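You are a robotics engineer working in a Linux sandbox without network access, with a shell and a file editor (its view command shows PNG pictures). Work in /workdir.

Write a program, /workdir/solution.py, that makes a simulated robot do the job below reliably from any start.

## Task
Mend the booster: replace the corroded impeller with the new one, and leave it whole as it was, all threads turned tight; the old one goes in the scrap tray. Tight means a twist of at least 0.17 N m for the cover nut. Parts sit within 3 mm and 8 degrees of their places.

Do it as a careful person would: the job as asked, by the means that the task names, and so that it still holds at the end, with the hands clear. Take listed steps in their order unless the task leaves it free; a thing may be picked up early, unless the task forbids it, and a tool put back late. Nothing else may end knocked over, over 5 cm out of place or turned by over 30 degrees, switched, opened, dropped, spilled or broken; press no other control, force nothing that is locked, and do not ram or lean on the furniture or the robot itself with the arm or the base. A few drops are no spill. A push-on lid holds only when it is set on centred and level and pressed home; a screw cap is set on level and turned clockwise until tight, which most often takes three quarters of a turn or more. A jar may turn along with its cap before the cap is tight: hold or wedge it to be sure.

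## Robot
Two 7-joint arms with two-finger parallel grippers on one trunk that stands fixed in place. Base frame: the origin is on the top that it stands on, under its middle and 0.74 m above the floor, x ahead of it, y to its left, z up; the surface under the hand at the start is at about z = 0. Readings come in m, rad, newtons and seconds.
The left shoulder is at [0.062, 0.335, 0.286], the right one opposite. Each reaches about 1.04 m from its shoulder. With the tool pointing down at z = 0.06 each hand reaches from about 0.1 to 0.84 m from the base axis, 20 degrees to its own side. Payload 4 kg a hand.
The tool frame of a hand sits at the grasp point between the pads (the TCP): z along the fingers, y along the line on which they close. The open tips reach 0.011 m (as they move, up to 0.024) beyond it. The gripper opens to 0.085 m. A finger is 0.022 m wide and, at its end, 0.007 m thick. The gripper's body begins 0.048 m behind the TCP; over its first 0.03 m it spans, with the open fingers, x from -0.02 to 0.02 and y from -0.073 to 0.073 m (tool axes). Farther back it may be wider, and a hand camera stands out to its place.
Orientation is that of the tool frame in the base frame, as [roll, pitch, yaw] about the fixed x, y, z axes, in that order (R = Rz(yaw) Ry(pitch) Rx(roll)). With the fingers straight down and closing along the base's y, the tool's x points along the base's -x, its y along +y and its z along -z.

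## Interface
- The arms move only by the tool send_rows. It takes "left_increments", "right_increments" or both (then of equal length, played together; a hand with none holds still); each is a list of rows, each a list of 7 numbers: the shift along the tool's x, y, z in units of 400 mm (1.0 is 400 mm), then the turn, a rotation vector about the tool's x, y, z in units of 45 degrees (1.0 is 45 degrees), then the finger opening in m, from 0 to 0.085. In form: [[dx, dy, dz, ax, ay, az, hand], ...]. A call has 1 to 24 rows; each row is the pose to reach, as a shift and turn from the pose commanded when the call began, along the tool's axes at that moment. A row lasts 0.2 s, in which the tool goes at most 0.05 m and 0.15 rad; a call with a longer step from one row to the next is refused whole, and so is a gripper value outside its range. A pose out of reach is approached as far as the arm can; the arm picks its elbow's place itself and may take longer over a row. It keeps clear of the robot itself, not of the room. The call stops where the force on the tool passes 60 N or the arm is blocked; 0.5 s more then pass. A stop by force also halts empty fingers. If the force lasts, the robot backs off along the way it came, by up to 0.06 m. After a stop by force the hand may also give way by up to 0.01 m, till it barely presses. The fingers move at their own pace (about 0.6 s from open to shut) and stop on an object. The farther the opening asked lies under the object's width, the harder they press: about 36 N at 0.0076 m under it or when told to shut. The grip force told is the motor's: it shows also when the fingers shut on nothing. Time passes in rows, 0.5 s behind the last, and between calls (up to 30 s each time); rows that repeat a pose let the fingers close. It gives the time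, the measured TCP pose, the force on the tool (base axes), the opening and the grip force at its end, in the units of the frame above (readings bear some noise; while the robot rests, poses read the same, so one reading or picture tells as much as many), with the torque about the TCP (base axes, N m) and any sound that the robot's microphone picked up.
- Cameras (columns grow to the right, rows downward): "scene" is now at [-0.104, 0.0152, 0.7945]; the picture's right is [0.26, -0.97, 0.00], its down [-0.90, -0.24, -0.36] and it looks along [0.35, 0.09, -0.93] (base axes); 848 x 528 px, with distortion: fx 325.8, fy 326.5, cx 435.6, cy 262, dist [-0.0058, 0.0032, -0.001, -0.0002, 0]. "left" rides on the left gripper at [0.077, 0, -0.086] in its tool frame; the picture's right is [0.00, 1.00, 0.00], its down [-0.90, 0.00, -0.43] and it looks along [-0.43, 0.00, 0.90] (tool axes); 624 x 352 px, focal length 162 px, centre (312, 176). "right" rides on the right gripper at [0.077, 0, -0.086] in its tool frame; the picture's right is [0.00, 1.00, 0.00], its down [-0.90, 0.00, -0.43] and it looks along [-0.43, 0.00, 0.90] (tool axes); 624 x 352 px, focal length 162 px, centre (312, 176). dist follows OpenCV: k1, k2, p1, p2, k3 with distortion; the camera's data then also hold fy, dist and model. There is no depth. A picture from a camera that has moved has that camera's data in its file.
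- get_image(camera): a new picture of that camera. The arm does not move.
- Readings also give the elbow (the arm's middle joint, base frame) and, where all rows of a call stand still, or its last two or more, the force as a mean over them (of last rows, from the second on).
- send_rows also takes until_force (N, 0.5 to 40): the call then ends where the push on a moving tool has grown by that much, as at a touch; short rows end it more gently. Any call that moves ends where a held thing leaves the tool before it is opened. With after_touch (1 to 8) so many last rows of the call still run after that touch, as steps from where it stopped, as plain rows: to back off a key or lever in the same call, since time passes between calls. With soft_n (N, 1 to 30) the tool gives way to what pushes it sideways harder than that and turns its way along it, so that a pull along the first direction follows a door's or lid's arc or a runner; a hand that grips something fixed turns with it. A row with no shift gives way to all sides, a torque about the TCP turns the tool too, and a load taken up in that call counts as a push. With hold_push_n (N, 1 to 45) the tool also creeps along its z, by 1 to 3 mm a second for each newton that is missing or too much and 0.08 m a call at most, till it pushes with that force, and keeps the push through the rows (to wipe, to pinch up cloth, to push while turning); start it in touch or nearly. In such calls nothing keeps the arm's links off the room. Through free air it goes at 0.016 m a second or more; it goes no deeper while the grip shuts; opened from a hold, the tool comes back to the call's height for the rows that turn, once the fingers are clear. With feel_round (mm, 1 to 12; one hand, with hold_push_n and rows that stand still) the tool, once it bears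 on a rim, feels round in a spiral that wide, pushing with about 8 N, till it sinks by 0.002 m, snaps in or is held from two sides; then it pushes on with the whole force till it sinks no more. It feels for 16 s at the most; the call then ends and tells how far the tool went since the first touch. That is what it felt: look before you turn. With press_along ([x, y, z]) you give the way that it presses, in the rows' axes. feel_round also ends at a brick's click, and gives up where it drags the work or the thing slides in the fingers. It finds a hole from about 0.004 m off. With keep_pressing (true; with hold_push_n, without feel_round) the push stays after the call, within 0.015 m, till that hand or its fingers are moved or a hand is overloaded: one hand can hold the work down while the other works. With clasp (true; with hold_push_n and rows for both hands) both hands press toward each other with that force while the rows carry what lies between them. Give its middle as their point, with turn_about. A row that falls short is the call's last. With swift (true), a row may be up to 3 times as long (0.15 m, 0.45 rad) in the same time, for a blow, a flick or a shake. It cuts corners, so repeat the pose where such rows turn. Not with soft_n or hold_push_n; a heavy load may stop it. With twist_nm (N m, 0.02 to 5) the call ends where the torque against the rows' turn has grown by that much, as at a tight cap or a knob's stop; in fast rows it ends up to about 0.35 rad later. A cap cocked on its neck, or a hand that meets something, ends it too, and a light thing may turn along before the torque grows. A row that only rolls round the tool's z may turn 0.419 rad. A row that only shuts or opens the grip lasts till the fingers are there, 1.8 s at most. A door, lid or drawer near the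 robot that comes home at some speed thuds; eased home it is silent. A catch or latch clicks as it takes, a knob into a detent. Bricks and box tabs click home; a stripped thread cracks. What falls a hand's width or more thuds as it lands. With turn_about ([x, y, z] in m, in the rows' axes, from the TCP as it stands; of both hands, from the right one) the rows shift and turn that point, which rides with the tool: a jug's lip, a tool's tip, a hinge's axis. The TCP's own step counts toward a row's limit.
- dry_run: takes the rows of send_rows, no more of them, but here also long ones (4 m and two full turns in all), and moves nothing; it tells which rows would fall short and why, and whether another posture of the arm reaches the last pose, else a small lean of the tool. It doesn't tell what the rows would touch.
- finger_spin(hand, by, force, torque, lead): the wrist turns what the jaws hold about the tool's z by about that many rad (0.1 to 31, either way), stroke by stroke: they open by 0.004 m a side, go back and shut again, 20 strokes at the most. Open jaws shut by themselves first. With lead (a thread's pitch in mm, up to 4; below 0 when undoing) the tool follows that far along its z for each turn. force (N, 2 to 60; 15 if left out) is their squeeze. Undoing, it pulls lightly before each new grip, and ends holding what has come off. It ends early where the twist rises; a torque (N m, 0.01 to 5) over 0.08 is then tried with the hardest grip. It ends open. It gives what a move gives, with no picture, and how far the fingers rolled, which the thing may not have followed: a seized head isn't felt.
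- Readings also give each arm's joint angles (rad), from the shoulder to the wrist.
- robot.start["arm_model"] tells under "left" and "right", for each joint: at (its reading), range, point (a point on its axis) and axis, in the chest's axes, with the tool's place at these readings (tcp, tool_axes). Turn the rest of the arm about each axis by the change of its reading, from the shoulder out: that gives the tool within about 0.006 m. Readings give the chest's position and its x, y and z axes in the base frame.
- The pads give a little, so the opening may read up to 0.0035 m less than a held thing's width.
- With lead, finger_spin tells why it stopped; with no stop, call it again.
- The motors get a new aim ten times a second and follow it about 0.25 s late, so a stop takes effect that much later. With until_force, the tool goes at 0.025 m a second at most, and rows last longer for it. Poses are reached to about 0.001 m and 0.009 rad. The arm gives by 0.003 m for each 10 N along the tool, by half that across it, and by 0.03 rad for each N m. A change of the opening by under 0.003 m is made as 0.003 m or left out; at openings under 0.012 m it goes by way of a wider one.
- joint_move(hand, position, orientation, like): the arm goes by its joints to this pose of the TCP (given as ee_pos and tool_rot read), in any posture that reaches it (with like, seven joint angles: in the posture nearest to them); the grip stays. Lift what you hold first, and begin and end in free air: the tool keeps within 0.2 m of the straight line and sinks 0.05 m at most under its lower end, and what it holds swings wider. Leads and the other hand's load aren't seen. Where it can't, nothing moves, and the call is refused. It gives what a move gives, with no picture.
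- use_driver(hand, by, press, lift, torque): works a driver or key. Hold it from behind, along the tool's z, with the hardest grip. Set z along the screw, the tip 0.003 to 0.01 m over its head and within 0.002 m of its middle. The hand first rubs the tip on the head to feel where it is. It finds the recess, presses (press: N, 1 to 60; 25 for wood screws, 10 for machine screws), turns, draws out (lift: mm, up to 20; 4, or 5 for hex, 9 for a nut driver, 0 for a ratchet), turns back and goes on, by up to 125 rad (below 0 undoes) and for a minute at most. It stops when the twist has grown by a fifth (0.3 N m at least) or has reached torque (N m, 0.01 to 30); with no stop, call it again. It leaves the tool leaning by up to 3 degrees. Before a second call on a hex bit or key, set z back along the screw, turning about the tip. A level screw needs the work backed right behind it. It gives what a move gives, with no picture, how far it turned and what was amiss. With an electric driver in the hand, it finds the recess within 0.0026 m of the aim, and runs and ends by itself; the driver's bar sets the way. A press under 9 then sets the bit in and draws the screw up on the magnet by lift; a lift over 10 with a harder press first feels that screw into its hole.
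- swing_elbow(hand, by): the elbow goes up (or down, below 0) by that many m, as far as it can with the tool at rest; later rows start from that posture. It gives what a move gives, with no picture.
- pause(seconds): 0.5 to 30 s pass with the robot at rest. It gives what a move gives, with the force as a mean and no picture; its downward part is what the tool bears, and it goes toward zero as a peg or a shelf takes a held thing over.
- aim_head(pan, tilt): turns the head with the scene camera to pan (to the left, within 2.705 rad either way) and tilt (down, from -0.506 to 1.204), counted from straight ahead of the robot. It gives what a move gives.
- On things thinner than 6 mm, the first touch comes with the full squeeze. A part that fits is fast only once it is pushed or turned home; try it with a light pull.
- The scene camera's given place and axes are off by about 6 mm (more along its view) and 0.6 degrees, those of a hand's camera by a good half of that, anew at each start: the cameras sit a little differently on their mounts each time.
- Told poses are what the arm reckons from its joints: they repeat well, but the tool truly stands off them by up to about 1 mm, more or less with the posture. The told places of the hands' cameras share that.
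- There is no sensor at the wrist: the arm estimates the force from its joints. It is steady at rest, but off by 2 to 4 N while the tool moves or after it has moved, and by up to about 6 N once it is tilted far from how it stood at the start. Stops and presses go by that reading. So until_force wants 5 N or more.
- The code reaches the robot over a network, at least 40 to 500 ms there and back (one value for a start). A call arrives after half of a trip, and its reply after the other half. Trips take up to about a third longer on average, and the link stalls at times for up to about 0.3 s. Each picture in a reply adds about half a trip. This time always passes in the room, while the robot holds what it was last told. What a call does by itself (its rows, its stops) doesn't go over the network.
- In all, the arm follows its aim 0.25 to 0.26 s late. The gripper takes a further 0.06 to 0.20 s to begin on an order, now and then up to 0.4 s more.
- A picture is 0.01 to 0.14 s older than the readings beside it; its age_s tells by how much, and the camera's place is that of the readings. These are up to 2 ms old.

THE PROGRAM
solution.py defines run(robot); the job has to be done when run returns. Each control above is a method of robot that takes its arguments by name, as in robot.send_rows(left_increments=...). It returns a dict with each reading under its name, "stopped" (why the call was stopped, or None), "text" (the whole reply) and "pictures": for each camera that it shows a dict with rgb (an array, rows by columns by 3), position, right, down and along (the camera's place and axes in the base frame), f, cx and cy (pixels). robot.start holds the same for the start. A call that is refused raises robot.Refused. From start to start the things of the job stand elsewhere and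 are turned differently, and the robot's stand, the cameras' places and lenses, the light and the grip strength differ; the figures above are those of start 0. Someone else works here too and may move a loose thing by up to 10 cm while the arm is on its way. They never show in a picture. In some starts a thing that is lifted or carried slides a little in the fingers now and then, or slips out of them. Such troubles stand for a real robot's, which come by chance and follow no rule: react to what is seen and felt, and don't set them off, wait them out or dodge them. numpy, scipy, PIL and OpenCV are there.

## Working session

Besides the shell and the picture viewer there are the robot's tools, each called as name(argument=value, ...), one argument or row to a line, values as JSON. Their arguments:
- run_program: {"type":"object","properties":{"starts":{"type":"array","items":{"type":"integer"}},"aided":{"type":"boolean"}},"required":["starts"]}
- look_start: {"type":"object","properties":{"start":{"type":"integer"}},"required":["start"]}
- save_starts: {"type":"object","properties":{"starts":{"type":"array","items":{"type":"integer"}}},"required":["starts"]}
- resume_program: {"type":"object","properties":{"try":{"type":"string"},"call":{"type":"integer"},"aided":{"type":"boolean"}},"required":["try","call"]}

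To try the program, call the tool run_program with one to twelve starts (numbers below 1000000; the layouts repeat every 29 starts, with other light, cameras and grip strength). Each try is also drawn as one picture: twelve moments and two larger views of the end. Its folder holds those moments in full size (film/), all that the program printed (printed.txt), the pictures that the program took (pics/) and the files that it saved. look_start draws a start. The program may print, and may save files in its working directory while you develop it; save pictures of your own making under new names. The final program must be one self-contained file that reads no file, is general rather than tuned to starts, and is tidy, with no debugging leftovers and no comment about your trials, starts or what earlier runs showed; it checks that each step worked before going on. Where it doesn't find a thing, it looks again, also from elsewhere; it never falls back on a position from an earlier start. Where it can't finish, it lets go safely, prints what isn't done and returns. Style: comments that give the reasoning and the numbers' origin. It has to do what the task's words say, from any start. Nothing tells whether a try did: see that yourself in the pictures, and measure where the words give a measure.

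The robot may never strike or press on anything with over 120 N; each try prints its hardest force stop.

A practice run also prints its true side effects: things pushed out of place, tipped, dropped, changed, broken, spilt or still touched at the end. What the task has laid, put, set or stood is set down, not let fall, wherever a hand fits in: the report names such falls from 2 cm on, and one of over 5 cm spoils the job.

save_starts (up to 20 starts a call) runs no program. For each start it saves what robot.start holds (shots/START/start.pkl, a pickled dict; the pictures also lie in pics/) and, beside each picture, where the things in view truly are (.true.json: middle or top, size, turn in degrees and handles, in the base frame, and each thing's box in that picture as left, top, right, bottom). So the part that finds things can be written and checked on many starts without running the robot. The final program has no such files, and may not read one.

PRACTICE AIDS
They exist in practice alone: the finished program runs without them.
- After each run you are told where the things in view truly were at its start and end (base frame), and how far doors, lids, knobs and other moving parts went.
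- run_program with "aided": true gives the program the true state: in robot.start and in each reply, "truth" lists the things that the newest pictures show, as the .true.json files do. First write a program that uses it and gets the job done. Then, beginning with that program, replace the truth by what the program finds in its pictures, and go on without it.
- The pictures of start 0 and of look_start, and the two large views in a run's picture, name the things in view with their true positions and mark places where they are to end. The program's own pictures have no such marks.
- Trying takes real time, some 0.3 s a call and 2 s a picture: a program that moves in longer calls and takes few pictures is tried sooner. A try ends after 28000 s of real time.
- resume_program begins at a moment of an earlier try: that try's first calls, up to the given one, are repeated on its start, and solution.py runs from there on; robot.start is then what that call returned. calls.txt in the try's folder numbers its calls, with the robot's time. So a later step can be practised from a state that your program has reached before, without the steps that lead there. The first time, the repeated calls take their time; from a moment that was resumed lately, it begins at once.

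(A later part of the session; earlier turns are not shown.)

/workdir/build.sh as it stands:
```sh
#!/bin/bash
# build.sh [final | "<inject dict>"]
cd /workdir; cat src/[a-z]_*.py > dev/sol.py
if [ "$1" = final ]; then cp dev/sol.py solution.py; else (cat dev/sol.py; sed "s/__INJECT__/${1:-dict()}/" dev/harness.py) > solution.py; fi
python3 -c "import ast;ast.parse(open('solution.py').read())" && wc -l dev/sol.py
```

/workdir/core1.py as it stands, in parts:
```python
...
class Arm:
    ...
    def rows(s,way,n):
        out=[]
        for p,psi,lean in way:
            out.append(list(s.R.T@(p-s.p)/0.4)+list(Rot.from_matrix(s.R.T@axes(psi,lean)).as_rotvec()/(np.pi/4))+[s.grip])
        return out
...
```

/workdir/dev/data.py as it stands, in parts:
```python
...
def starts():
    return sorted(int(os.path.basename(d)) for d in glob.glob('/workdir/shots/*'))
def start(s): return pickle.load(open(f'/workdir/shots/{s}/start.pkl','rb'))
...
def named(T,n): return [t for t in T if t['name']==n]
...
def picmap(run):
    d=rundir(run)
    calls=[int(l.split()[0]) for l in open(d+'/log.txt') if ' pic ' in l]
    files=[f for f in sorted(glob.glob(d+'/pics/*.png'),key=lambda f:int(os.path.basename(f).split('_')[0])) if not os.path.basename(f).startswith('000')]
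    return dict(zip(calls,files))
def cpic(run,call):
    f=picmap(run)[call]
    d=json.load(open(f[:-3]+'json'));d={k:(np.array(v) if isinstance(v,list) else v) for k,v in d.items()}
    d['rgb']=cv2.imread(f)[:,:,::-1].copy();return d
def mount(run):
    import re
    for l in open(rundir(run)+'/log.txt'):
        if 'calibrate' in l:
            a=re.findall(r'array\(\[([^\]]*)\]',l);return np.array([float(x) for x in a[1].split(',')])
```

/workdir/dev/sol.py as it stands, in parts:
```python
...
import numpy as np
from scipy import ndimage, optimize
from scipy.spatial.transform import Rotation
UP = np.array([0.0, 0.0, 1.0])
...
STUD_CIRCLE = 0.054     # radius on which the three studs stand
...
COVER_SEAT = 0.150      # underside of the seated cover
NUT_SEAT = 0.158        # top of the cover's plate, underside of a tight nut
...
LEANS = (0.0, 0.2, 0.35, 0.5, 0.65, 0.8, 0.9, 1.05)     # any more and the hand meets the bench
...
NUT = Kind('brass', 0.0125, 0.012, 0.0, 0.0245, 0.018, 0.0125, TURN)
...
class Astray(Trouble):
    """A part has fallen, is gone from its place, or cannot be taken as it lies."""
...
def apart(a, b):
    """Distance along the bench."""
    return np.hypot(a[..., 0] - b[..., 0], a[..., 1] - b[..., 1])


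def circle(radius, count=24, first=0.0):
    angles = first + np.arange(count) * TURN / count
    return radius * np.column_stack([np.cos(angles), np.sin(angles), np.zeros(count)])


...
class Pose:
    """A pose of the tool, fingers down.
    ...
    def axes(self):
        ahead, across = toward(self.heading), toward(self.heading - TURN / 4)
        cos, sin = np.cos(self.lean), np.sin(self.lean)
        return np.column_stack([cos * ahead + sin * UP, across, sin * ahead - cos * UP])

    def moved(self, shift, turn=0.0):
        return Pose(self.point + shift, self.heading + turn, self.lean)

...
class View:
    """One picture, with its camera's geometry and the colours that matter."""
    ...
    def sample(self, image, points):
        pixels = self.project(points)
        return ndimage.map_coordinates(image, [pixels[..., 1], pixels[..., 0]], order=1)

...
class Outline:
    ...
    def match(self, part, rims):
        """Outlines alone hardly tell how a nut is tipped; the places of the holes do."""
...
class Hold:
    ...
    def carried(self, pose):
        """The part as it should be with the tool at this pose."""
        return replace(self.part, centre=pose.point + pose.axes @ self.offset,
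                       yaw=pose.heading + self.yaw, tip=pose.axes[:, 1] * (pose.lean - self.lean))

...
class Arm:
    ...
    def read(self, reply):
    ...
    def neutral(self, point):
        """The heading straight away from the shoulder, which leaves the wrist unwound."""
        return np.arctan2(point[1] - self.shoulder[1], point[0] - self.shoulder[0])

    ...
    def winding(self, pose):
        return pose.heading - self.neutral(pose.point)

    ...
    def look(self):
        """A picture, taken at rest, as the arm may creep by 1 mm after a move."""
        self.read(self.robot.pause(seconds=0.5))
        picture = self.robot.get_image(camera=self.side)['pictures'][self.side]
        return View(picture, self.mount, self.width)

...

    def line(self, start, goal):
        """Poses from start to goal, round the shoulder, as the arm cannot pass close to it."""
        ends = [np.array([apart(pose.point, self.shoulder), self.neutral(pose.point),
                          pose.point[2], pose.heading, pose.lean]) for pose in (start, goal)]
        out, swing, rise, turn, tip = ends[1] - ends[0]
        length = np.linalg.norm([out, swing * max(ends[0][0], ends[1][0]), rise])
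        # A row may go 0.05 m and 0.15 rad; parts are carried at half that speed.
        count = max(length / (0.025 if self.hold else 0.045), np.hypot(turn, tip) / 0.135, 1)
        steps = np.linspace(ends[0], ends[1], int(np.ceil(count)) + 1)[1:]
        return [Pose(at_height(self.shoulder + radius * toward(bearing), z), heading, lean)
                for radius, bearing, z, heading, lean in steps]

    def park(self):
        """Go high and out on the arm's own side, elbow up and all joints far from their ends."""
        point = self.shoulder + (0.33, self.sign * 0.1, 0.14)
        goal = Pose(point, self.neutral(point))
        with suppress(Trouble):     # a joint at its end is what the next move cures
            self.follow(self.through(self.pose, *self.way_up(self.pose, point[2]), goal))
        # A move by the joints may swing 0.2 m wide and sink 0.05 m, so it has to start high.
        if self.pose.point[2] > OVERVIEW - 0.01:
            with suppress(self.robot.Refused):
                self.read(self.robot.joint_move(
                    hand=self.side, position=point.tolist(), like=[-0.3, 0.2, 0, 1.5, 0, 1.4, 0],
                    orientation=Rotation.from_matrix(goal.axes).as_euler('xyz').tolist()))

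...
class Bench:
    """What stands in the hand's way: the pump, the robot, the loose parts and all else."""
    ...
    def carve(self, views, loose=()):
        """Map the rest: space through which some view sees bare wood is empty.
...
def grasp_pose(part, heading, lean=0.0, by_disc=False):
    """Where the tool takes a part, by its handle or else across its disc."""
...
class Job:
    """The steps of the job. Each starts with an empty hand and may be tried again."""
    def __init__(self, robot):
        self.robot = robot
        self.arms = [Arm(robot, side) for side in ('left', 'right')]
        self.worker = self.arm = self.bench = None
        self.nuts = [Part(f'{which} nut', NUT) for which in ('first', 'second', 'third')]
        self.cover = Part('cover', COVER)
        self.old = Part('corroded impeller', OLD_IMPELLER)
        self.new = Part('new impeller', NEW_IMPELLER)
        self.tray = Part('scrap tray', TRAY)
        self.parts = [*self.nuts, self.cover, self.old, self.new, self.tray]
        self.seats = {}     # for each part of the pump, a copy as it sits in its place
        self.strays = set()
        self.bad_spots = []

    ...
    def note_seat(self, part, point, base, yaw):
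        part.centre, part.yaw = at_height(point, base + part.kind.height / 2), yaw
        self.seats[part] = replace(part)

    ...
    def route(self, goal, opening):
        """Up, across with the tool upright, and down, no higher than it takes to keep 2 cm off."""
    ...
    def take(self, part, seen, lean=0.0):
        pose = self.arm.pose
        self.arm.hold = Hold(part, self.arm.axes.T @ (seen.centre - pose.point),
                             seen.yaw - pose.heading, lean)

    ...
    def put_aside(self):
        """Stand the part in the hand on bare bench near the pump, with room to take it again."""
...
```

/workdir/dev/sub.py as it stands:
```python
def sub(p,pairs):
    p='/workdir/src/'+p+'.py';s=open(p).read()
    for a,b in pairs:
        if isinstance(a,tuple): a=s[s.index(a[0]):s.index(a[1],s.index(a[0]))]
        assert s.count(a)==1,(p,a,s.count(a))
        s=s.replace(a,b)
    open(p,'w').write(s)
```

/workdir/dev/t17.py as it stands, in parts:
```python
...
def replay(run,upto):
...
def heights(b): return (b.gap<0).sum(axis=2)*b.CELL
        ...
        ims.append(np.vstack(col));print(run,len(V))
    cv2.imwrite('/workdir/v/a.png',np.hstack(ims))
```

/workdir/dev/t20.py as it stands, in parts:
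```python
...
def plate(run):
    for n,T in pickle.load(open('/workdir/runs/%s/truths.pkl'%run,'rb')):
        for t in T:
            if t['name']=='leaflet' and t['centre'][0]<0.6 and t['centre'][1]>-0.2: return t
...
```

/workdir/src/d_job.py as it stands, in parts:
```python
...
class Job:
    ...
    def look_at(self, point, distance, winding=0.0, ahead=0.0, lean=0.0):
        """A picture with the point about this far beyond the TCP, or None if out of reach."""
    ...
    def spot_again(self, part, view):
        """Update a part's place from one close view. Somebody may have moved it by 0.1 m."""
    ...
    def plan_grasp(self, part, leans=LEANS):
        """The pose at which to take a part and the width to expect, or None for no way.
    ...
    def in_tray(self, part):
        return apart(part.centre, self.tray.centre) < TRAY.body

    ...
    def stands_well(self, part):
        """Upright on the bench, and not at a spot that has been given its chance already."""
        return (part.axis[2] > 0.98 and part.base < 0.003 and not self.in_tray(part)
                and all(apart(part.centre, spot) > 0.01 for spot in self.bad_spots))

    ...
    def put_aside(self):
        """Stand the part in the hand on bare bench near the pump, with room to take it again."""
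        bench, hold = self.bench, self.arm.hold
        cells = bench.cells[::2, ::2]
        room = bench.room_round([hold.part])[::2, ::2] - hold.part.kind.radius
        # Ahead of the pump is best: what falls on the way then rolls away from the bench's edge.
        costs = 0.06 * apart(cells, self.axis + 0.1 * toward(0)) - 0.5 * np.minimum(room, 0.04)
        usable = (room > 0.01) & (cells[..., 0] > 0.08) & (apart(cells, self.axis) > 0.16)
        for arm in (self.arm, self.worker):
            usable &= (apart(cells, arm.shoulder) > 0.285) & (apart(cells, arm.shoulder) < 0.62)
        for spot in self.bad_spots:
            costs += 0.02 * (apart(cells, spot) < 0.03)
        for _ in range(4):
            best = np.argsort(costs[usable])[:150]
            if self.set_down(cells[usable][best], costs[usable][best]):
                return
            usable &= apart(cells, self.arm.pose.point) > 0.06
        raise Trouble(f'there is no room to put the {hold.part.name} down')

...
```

```bash
cd /workdir && python3 - <<'E'
import sys;sys.path.insert(0,'dev')
from sub import sub
sub('c_arm',[('''    def clearance(self, poses''','''    def room_on_way(self, spots):
        """For each spot, how far the straight way to the pump keeps off things as high as it."""
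        way = (np.linspace(spots, self.axis, 12) - self.cells[0, 0]) / self.CELL
        gaps = self.gap[..., int(COVER_SEAT / self.CELL)]
        return ndimage.map_coordinates(gaps, [way[..., 0], way[..., 1]], order=1).min(axis=0)

    def clearance(self, poses''')])
sub('d_job',[('''        usable = (room > 0.01) &''','''        # The way there should stay low, and far enough from the leaflets for nothing to hit them.
        costs -= WAY * np.minimum(bench.room_on_way(cells), 0.15)
        usable = (room > 0.01) &''')])
E
./build.sh >/dev/null; cat > dev/t22.py <<'E'
from t17 import *
import sol,re
class R:
    Refused=Exception
    def __init__(s): s.start=start(starts()[0])
ims=[]
def sim(run,axis,V,way):
    sol.WAY=way
    job=Job(R());job.axis=axis;job.worker=job.arm=arm=min(job.arms,key=lambda a:apart(a.shoulder,axis))
    arm.can_follow=lambda p:True
    job.bench=b=Bench(axis,0.0,[a.shoulder for a in job.arms],job.parts);b.carve(V)
    T=[t for n,ts in pickle.load(open('/workdir/runs/%s/truths.pkl'%run,'rb'))[:12] for t in ts]
    job.tray.centre=np.array(named(T,'scrap tray')[0]['centre']);job.new.centre=np.array(named(T,'new impeller')[0]['centre']);b.carve([],[job.tray,job.new])
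    for nut,stud in zip(job.nuts,circle(STUD_CIRCLE,3,np.pi)): job.note_seat(nut,axis+stud,NUT_SEAT,0.)
    job.note_seat(job.cover,axis,COVER_SEAT,np.pi)
    out=[]
    class Done(Exception): pass
    def travel(goal,opening=None):
        r=job.route(goal,0.04);out.append((goal.point,max(p.point[2] for p in r),r));arm.hold.part.centre=arm.hold.carried(goal.moved(-UP*0.04)).centre;raise Done
    job.travel=travel
    for part in (*job.nuts,job.cover):
        arm.pose=grasp_pose(part,arm.neutral(axis)-(2.2 if part.kind is NUT else 0.9));arm.axes=arm.pose.axes;arm.width=part.kind.width;job.take(part,part)
        try: job.put_aside()
        except Done: pass
    return b,out
ways=[float(x) for x in sys.argv[1].split(',')];rows=[[] for _ in ways]
for run in sys.argv[2:]:
    axis,V=replay(run,60);V=[v for c,v in V if c=='survey'];line=run
    for row,way in zip(rows,ways):
        b,out=sim(run,axis,V,way);h=heights(b)
        im=cv2.applyColorMap(cv2.resize((h[::-1,::-1][20:100,35:115]/0.3*255).astype(np.uint8),None,fx=2.6,fy=2.6,interpolation=0),cv2.COLORMAP_JET)
        px=lambda p:(int((140.5-(p[1]-b.cells[0,0,1])/.01-35)*2.6),int((140.5-(p[0]-b.cells[0,0,0])/.01-20)*2.6))
        for (p,z,r),rad in zip(out,(3,3,3,17)):
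            cv2.circle(im,px(p),rad,(255,255,255),1);cv2.polylines(im,[np.array([px(q.point) for q in r])],False,(200,200,200),1)
        row.append(im);line+=' | '+' '.join('%.2f/%.2f'%(apart(p,axis),z) for p,z,r in out)
    print(line)
cv2.imwrite('/workdir/v/a.png',np.vstack([np.hstack(r[i:i+6]+[r[0]*0]*(6-len(r[i:i+6]))) for i in range(0,len(rows[0]),6) for r in rows]))
E
cd dev && time python3 t22.py 0,0.2 029_start9{4,5,6,7,8,9} 028_start9{0,1,2,3} 026_start8{1,5}
```

```text
029_start94 | 0.16/0.25 0.17/0.23 0.23/0.23 0.30/0.23 | 0.17/0.25 0.17/0.23 0.23/0.23 0.34/0.23
029_start95 | 0.17/0.25 0.17/0.23 0.23/0.23 0.34/0.37 | 0.17/0.25 0.19/0.23 0.24/0.23 0.37/0.23
029_start96 | 0.17/0.25 0.19/0.23 0.24/0.23 0.35/0.23 | 0.17/0.25 0.19/0.23 0.24/0.23 0.37/0.23
029_start97 | 0.17/0.25 0.27/0.25 0.24/0.27 0.36/0.37 | 0.16/0.25 0.23/0.23 0.17/0.25 0.35/0.33
029_start98 | 0.17/0.25 0.25/0.25 0.28/0.27 0.36/0.37 | 0.24/0.25 0.17/0.23 0.28/0.23 0.30/0.37
029_start99 | 0.16/0.25 0.17/0.23 0.23/0.23 0.30/0.23 | 0.18/0.25 0.17/0.23 0.25/0.23 0.34/0.23
028_start90 | 0.17/0.25 0.23/0.23 0.24/0.33 0.35/0.37 | 0.16/0.25 0.17/0.25 0.24/0.29 0.30/0.37
028_start91 | 0.18/0.25 0.17/0.23 0.25/0.23 0.35/0.23 | 0.17/0.25 0.24/0.23 0.20/0.23 0.37/0.23
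028_start92 | 0.19/0.25 0.26/0.23 0.33/0.31 0.43/0.37 | 0.30/0.25 0.19/0.23 0.38/0.29 0.50/0.37
028_start93 | 0.24/0.35 0.32/0.37 0.31/0.37 0.42/0.37 | 0.30/0.23 0.27/0.35 0.34/0.25 0.41/0.37
026_start81 | 0.16/0.25 0.17/0.23 0.16/0.23 0.33/0.37 | 0.16/0.25 0.16/0.23 0.26/0.23 0.34/0.23
026_start85 | 0.17/0.25 0.24/0.23 0.20/0.23 0.37/0.35 | 0.16/0.25 0.22/0.23 0.17/0.23 0.30/0.25
real	0m36.817s
user	0m35.945s
sys	0m0.776s
```

View /workdir/v/a.png

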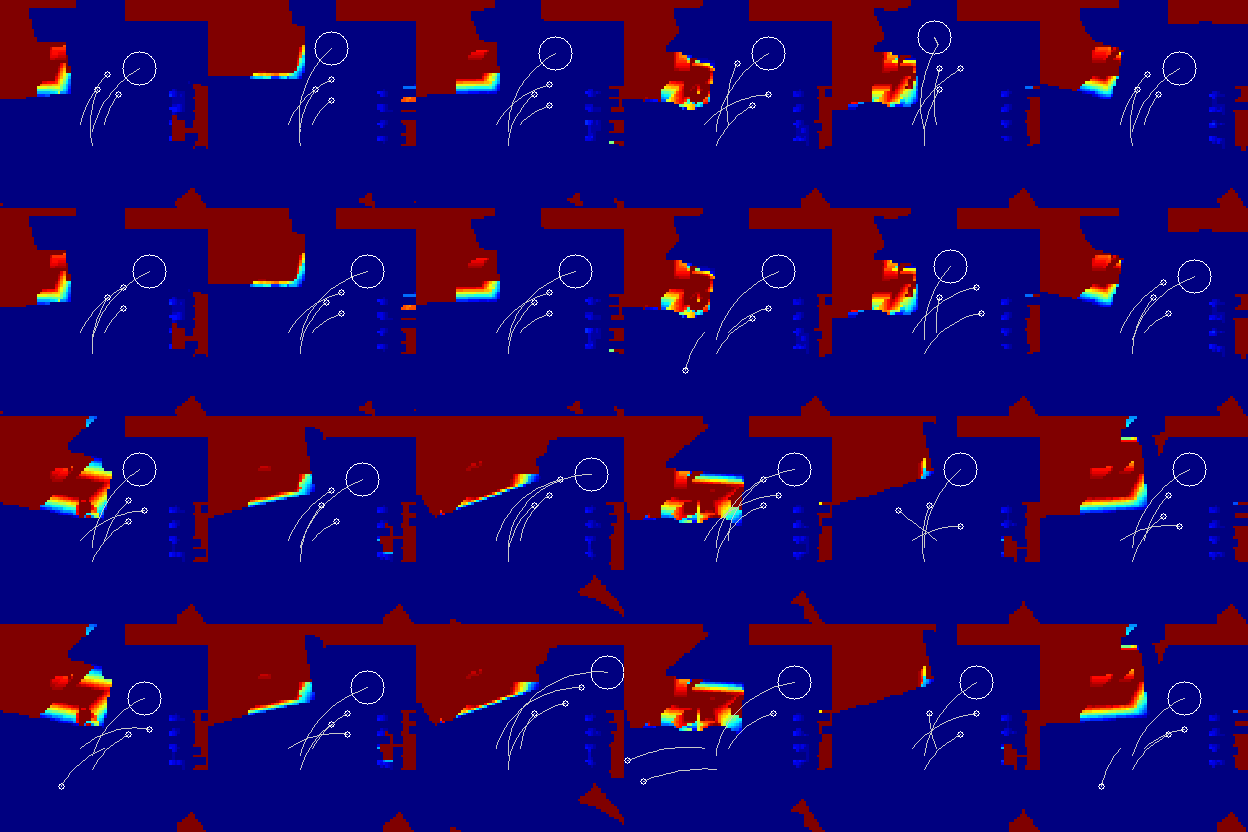

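```bash
cd /workdir && python3 - <<'E'
import sys;sys.path.insert(0,'dev')
from sub import sub
sub('c_arm',[(('    def line(self, start, goal):','    def park(self):'),'''    def line(self, start, goal):
        """Poses from start to goal: straight, but for a bend to keep 0.3 m off the shoulder."""
        ends = [[*pose.point, self.winding(pose), pose.lean] for pose in (start, goal)]
        way = np.linspace(*ends, 100)
        out = apart(way, self.shoulder)
        bend = np.maximum(min(0.3, out[0], out[-1]) / out - 1, 0)
        way[:, :2] += bend[:, None] * (way[:, :2] - self.shoulder[:2])
        way[:, 3] += self.neutral(way.T)
        # A row may go 0.05 m and 0.15 rad; parts are carried at half that speed.
        steps = np.diff(way, axis=0, prepend=way[:1])
        rows = np.cumsum(1e-6 + np.maximum(
            np.linalg.norm(steps[:, :3], axis=1) / (0.025 if self.hold else 0.045),
            np.linalg.norm(steps[:, 3:], axis=1) / 0.135))
        marks = np.linspace(0, rows[-1], int(np.ceil(rows[-1])) + 1)[1:]
        return [Pose(row[:3], *row[3:]) for row in interpolate.interp1d(rows, way, axis=0)(marks)]

''')])
sub('a_head',[("from scipy import ndimage","from scipy import interpolate, ndimage")])
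sub('d_job',[("(cells[..., 0] > 0.08)","(cells[..., 0] > self.axis[0])")])
E
./build.sh >/dev/null; cd dev && time python3 t22.py 0,0.15 029_start9{4,5,6,7,8,9} 028_start9{0,1,2,3} 026_start8{1,5}
```

```text
029_start94 | 0.16/0.25 0.17/0.23 0.23/0.23 0.30/0.23 | 0.17/0.25 0.17/0.23 0.23/0.23 0.31/0.23
029_start95 | 0.17/0.25 0.17/0.23 0.23/0.23 0.34/0.23 | 0.17/0.25 0.19/0.23 0.24/0.23 0.37/0.23
029_start96 | 0.17/0.25 0.19/0.23 0.24/0.23 0.35/0.23 | 0.17/0.25 0.19/0.23 0.24/0.23 0.37/0.23
029_start97 | 0.17/0.23 0.27/0.23 0.24/0.25 0.36/0.23 | 0.16/0.23 0.23/0.23 0.30/0.27 0.36/0.31
029_start98 | 0.17/0.25 0.25/0.23 0.28/0.23 0.36/0.37 | 0.17/0.25 0.24/0.23 0.27/0.23 0.40/0.23
029_start99 | 0.16/0.25 0.17/0.23 0.23/0.23 0.30/0.23 | 0.18/0.25 0.17/0.23 0.25/0.23 0.34/0.23
028_start90 | 0.17/0.23 0.23/0.23 0.24/0.29 0.35/0.37 | 0.16/0.23 0.24/0.23 0.21/0.29 0.33/0.33
028_start91 | 0.18/0.25 0.17/0.23 0.25/0.23 0.35/0.23 | 0.17/0.25 0.24/0.23 0.20/0.23 0.37/0.23
028_start92 | 0.19/0.25 0.26/0.23 0.33/0.25 0.43/0.23 | 0.19/0.25 0.30/0.23 0.26/0.23 0.42/0.23
028_start93 | 0.24/0.31 0.32/0.35 0.31/0.35 0.42/0.37 | 0.26/0.29 0.33/0.29 0.34/0.25 0.46/0.37
026_start81 | 0.16/0.25 0.17/0.23 0.16/0.23 0.33/0.23 | 0.16/0.23 0.16/0.23 0.26/0.23 0.34/0.23
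026_start85 | 0.17/0.25 0.24/0.23 0.20/0.23 0.37/0.23 | 0.16/0.23 0.22/0.23 0.23/0.23 0.35/0.23
real	0m41.375s
user	0m40.598s
sys	0m0.952s
```

View /workdir/v/a.png

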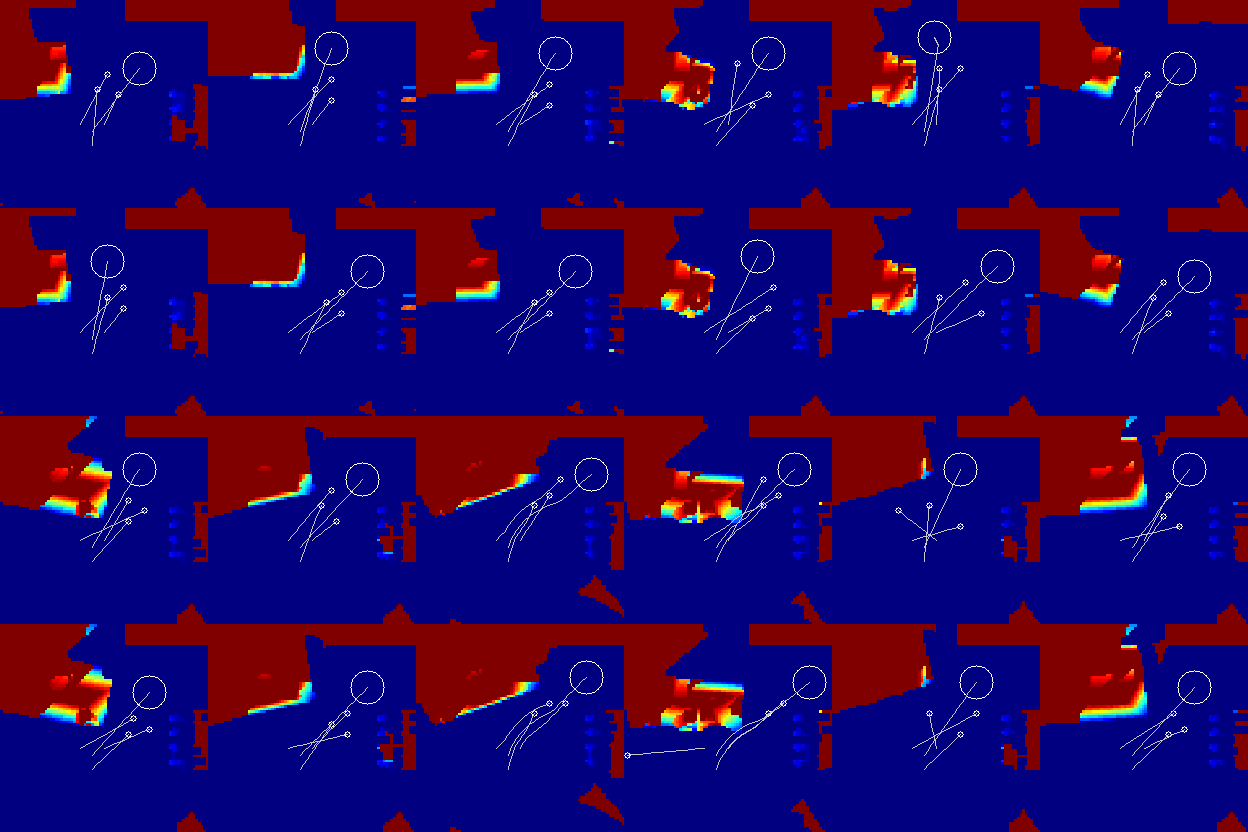

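```bash
cd /workdir && python3 - <<'E'
import sys;sys.path.insert(0,'dev')
from sub import sub
sub('c_arm',[(('    def room_on_way(self, spots):','    def clearance(self, poses'),'')])
sub('d_job',[("(cells[..., 0] > self.axis[0])","(cells[..., 0] > 0.08)"),
('''        # The way there should stay low, and far enough from the leaflets for nothing to hit them.
        costs -= WAY * np.minimum(bench.room_on_way(cells), 0.15)
''',''),
('''                plan = found and (part is self.tray or self.plan_grasp(part))
''','''                if found and (part is self.tray or self.scrapped(part)):
                    return self.strays.remove(part)
                plan = found and self.plan_grasp(part)
'''),
("            if part is self.tray or arm is self.worker and self.stands_well(part):","            if arm is self.worker and self.stands_well(part):"),
('''    def pick(self, part, leans=LEANS):
''','''    def scrapped(self, part):
        """Whether this is the corroded impeller and down in the tray, where it has 0.041 m play."""
        return part is self.old and apart(part.centre, self.tray.centre) < 0.045 and part.base < 0.012

    def pick(self, part, leans=LEANS):
'''),
('''            poses.append(pose)
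            costs.append(cost)
''','''            if self.in_tray(part):      # fingers that close along its wall do not drag it
                cost += abs((part.centre - self.tray.centre) @ pose.axes[:, 1])
            poses.append(pose)
            costs.append(cost)
'''),
('''        elif not self.in_tray(old):
''','''        elif not self.scrapped(old):
'''),
('''        if not (self.spot_again(old, self.look_at(old.centre, 0.1) or arm.look())
                and self.in_tray(old)):
            raise Astray(old, 'is not to be seen in the tray')
''','''        view = self.look_at(old.centre, 0.1) or arm.look()
        if not self.spot_again(old, view):
            raise Astray(old, 'is not to be seen in the tray')
        # Just outside its rim it is nearly all red, and a third at most if it lies beside the tray.
        if view.sample(view.colours['red'], old.centre + circle(0.036)).mean() < 0.5:
            raise Astray(self.tray, 'is not round the corroded impeller')
'''),
])
E
./build.sh >/dev/null; cat > dev/t23.py <<'E'
from lie import *
import re
for d in sorted(glob.glob('/workdir/runs/02[5-9]_*')):
    run=os.path.basename(d);L=open(d+'/log.txt').read().split('\n');out=[]
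    T=dict(pickle.load(open(d+'/truths.pkl','rb')))
    for l in L:
        m=re.match(r'\s*(\d+).*< spot_again True <corroded impeller \[(.*?)\]',l)
        if m:
            v=View(cpic(run,int(m[1])),mount(run));c=np.array([float(x) for x in m[2].split()])
            out.append('%.2f'%v.sample(v.colours['red'],c+circle(0.036)).mean())
    print(*out,end=' | ')
run='029_start98';T=dict(pickle.load(open('/workdir/runs/%s/truths.pkl'%run,'rb')))
for n in T:
    t=named(T[n],'corroded impeller')
    if 210<n<500 and t and 'right' in picmap(run)[n]:
        v=View(cpic(run,n),mount(run));print('%d:%.2f'%(n,v.sample(v.colours['red'],np.array(t[0]['centre'])+circle(0.036)).mean()),end=' ')
E
cd dev; python3 t23.py
```

```text
1.00 | 1.00 | 1.00 | 1.00 | 1.00 | 1.00 | 1.00 | 1.00 | 1.00 | 1.00 | 1.00 | 1.00 | 1.00 | 1.00 | 1.00 | 1.00 | 1.00 | 1.00 | 1.00 | 1.00 | 1.00 | 1.00 | 1.00 | 1.00 | 1.00 | 1.00 | 1.00 | 1.00 | 1.00 | 1.00 | 0.88 | 1.00 | 211:0.83 215:0.69 219:0.61 224:0.63 228:0.69 232:0.85 236:0.84 254:0.72 258:0.70 262:0.80 267:0.64 271:0.75 275:0.86 279:0.68 297:0.52 301:0.57 305:0.57 310:0.54 314:0.69 318:0.59 322:0.61 469:0.97 473:0.97 477:0.89 482:0.62 486:0.51 490:0.83 494:0.94 
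```

```bash
cd /workdir && python3 - <<'E'
import sys;sys.path.insert(0,'dev')
from sub import sub
sub('d_job',[('''        # Just outside its rim it is nearly all red, and a third at most if it lies beside the tray.
        if view.sample(view.colours['red'], old.centre + circle(0.036)).mean() < 0.5:
''','''        # A ring round it is half red or more in the tray, and a third red at most beside it.
        if view.sample(view.colours['red'], old.centre + circle(0.036)).mean() < 0.4:
'''),
('''        """Whether this is the corroded impeller and down in the tray, where it has 0.041 m play."""
        return part is self.old and apart(part.centre, self.tray.centre) < 0.045 and part.base < 0.012
''','''        """Whether this is the corroded impeller and down in the tray, if only in a corner."""
        inside = apart(part.centre, self.tray.centre) < 0.045 and part.base < 0.012
        return part is self.old and inside
''')])
E
./build.sh "dict(corroded=0.7,max=1,span=(0.13,0.21),tail=0.0,seed=5)"
```

```text
1575 dev/sol.py
```

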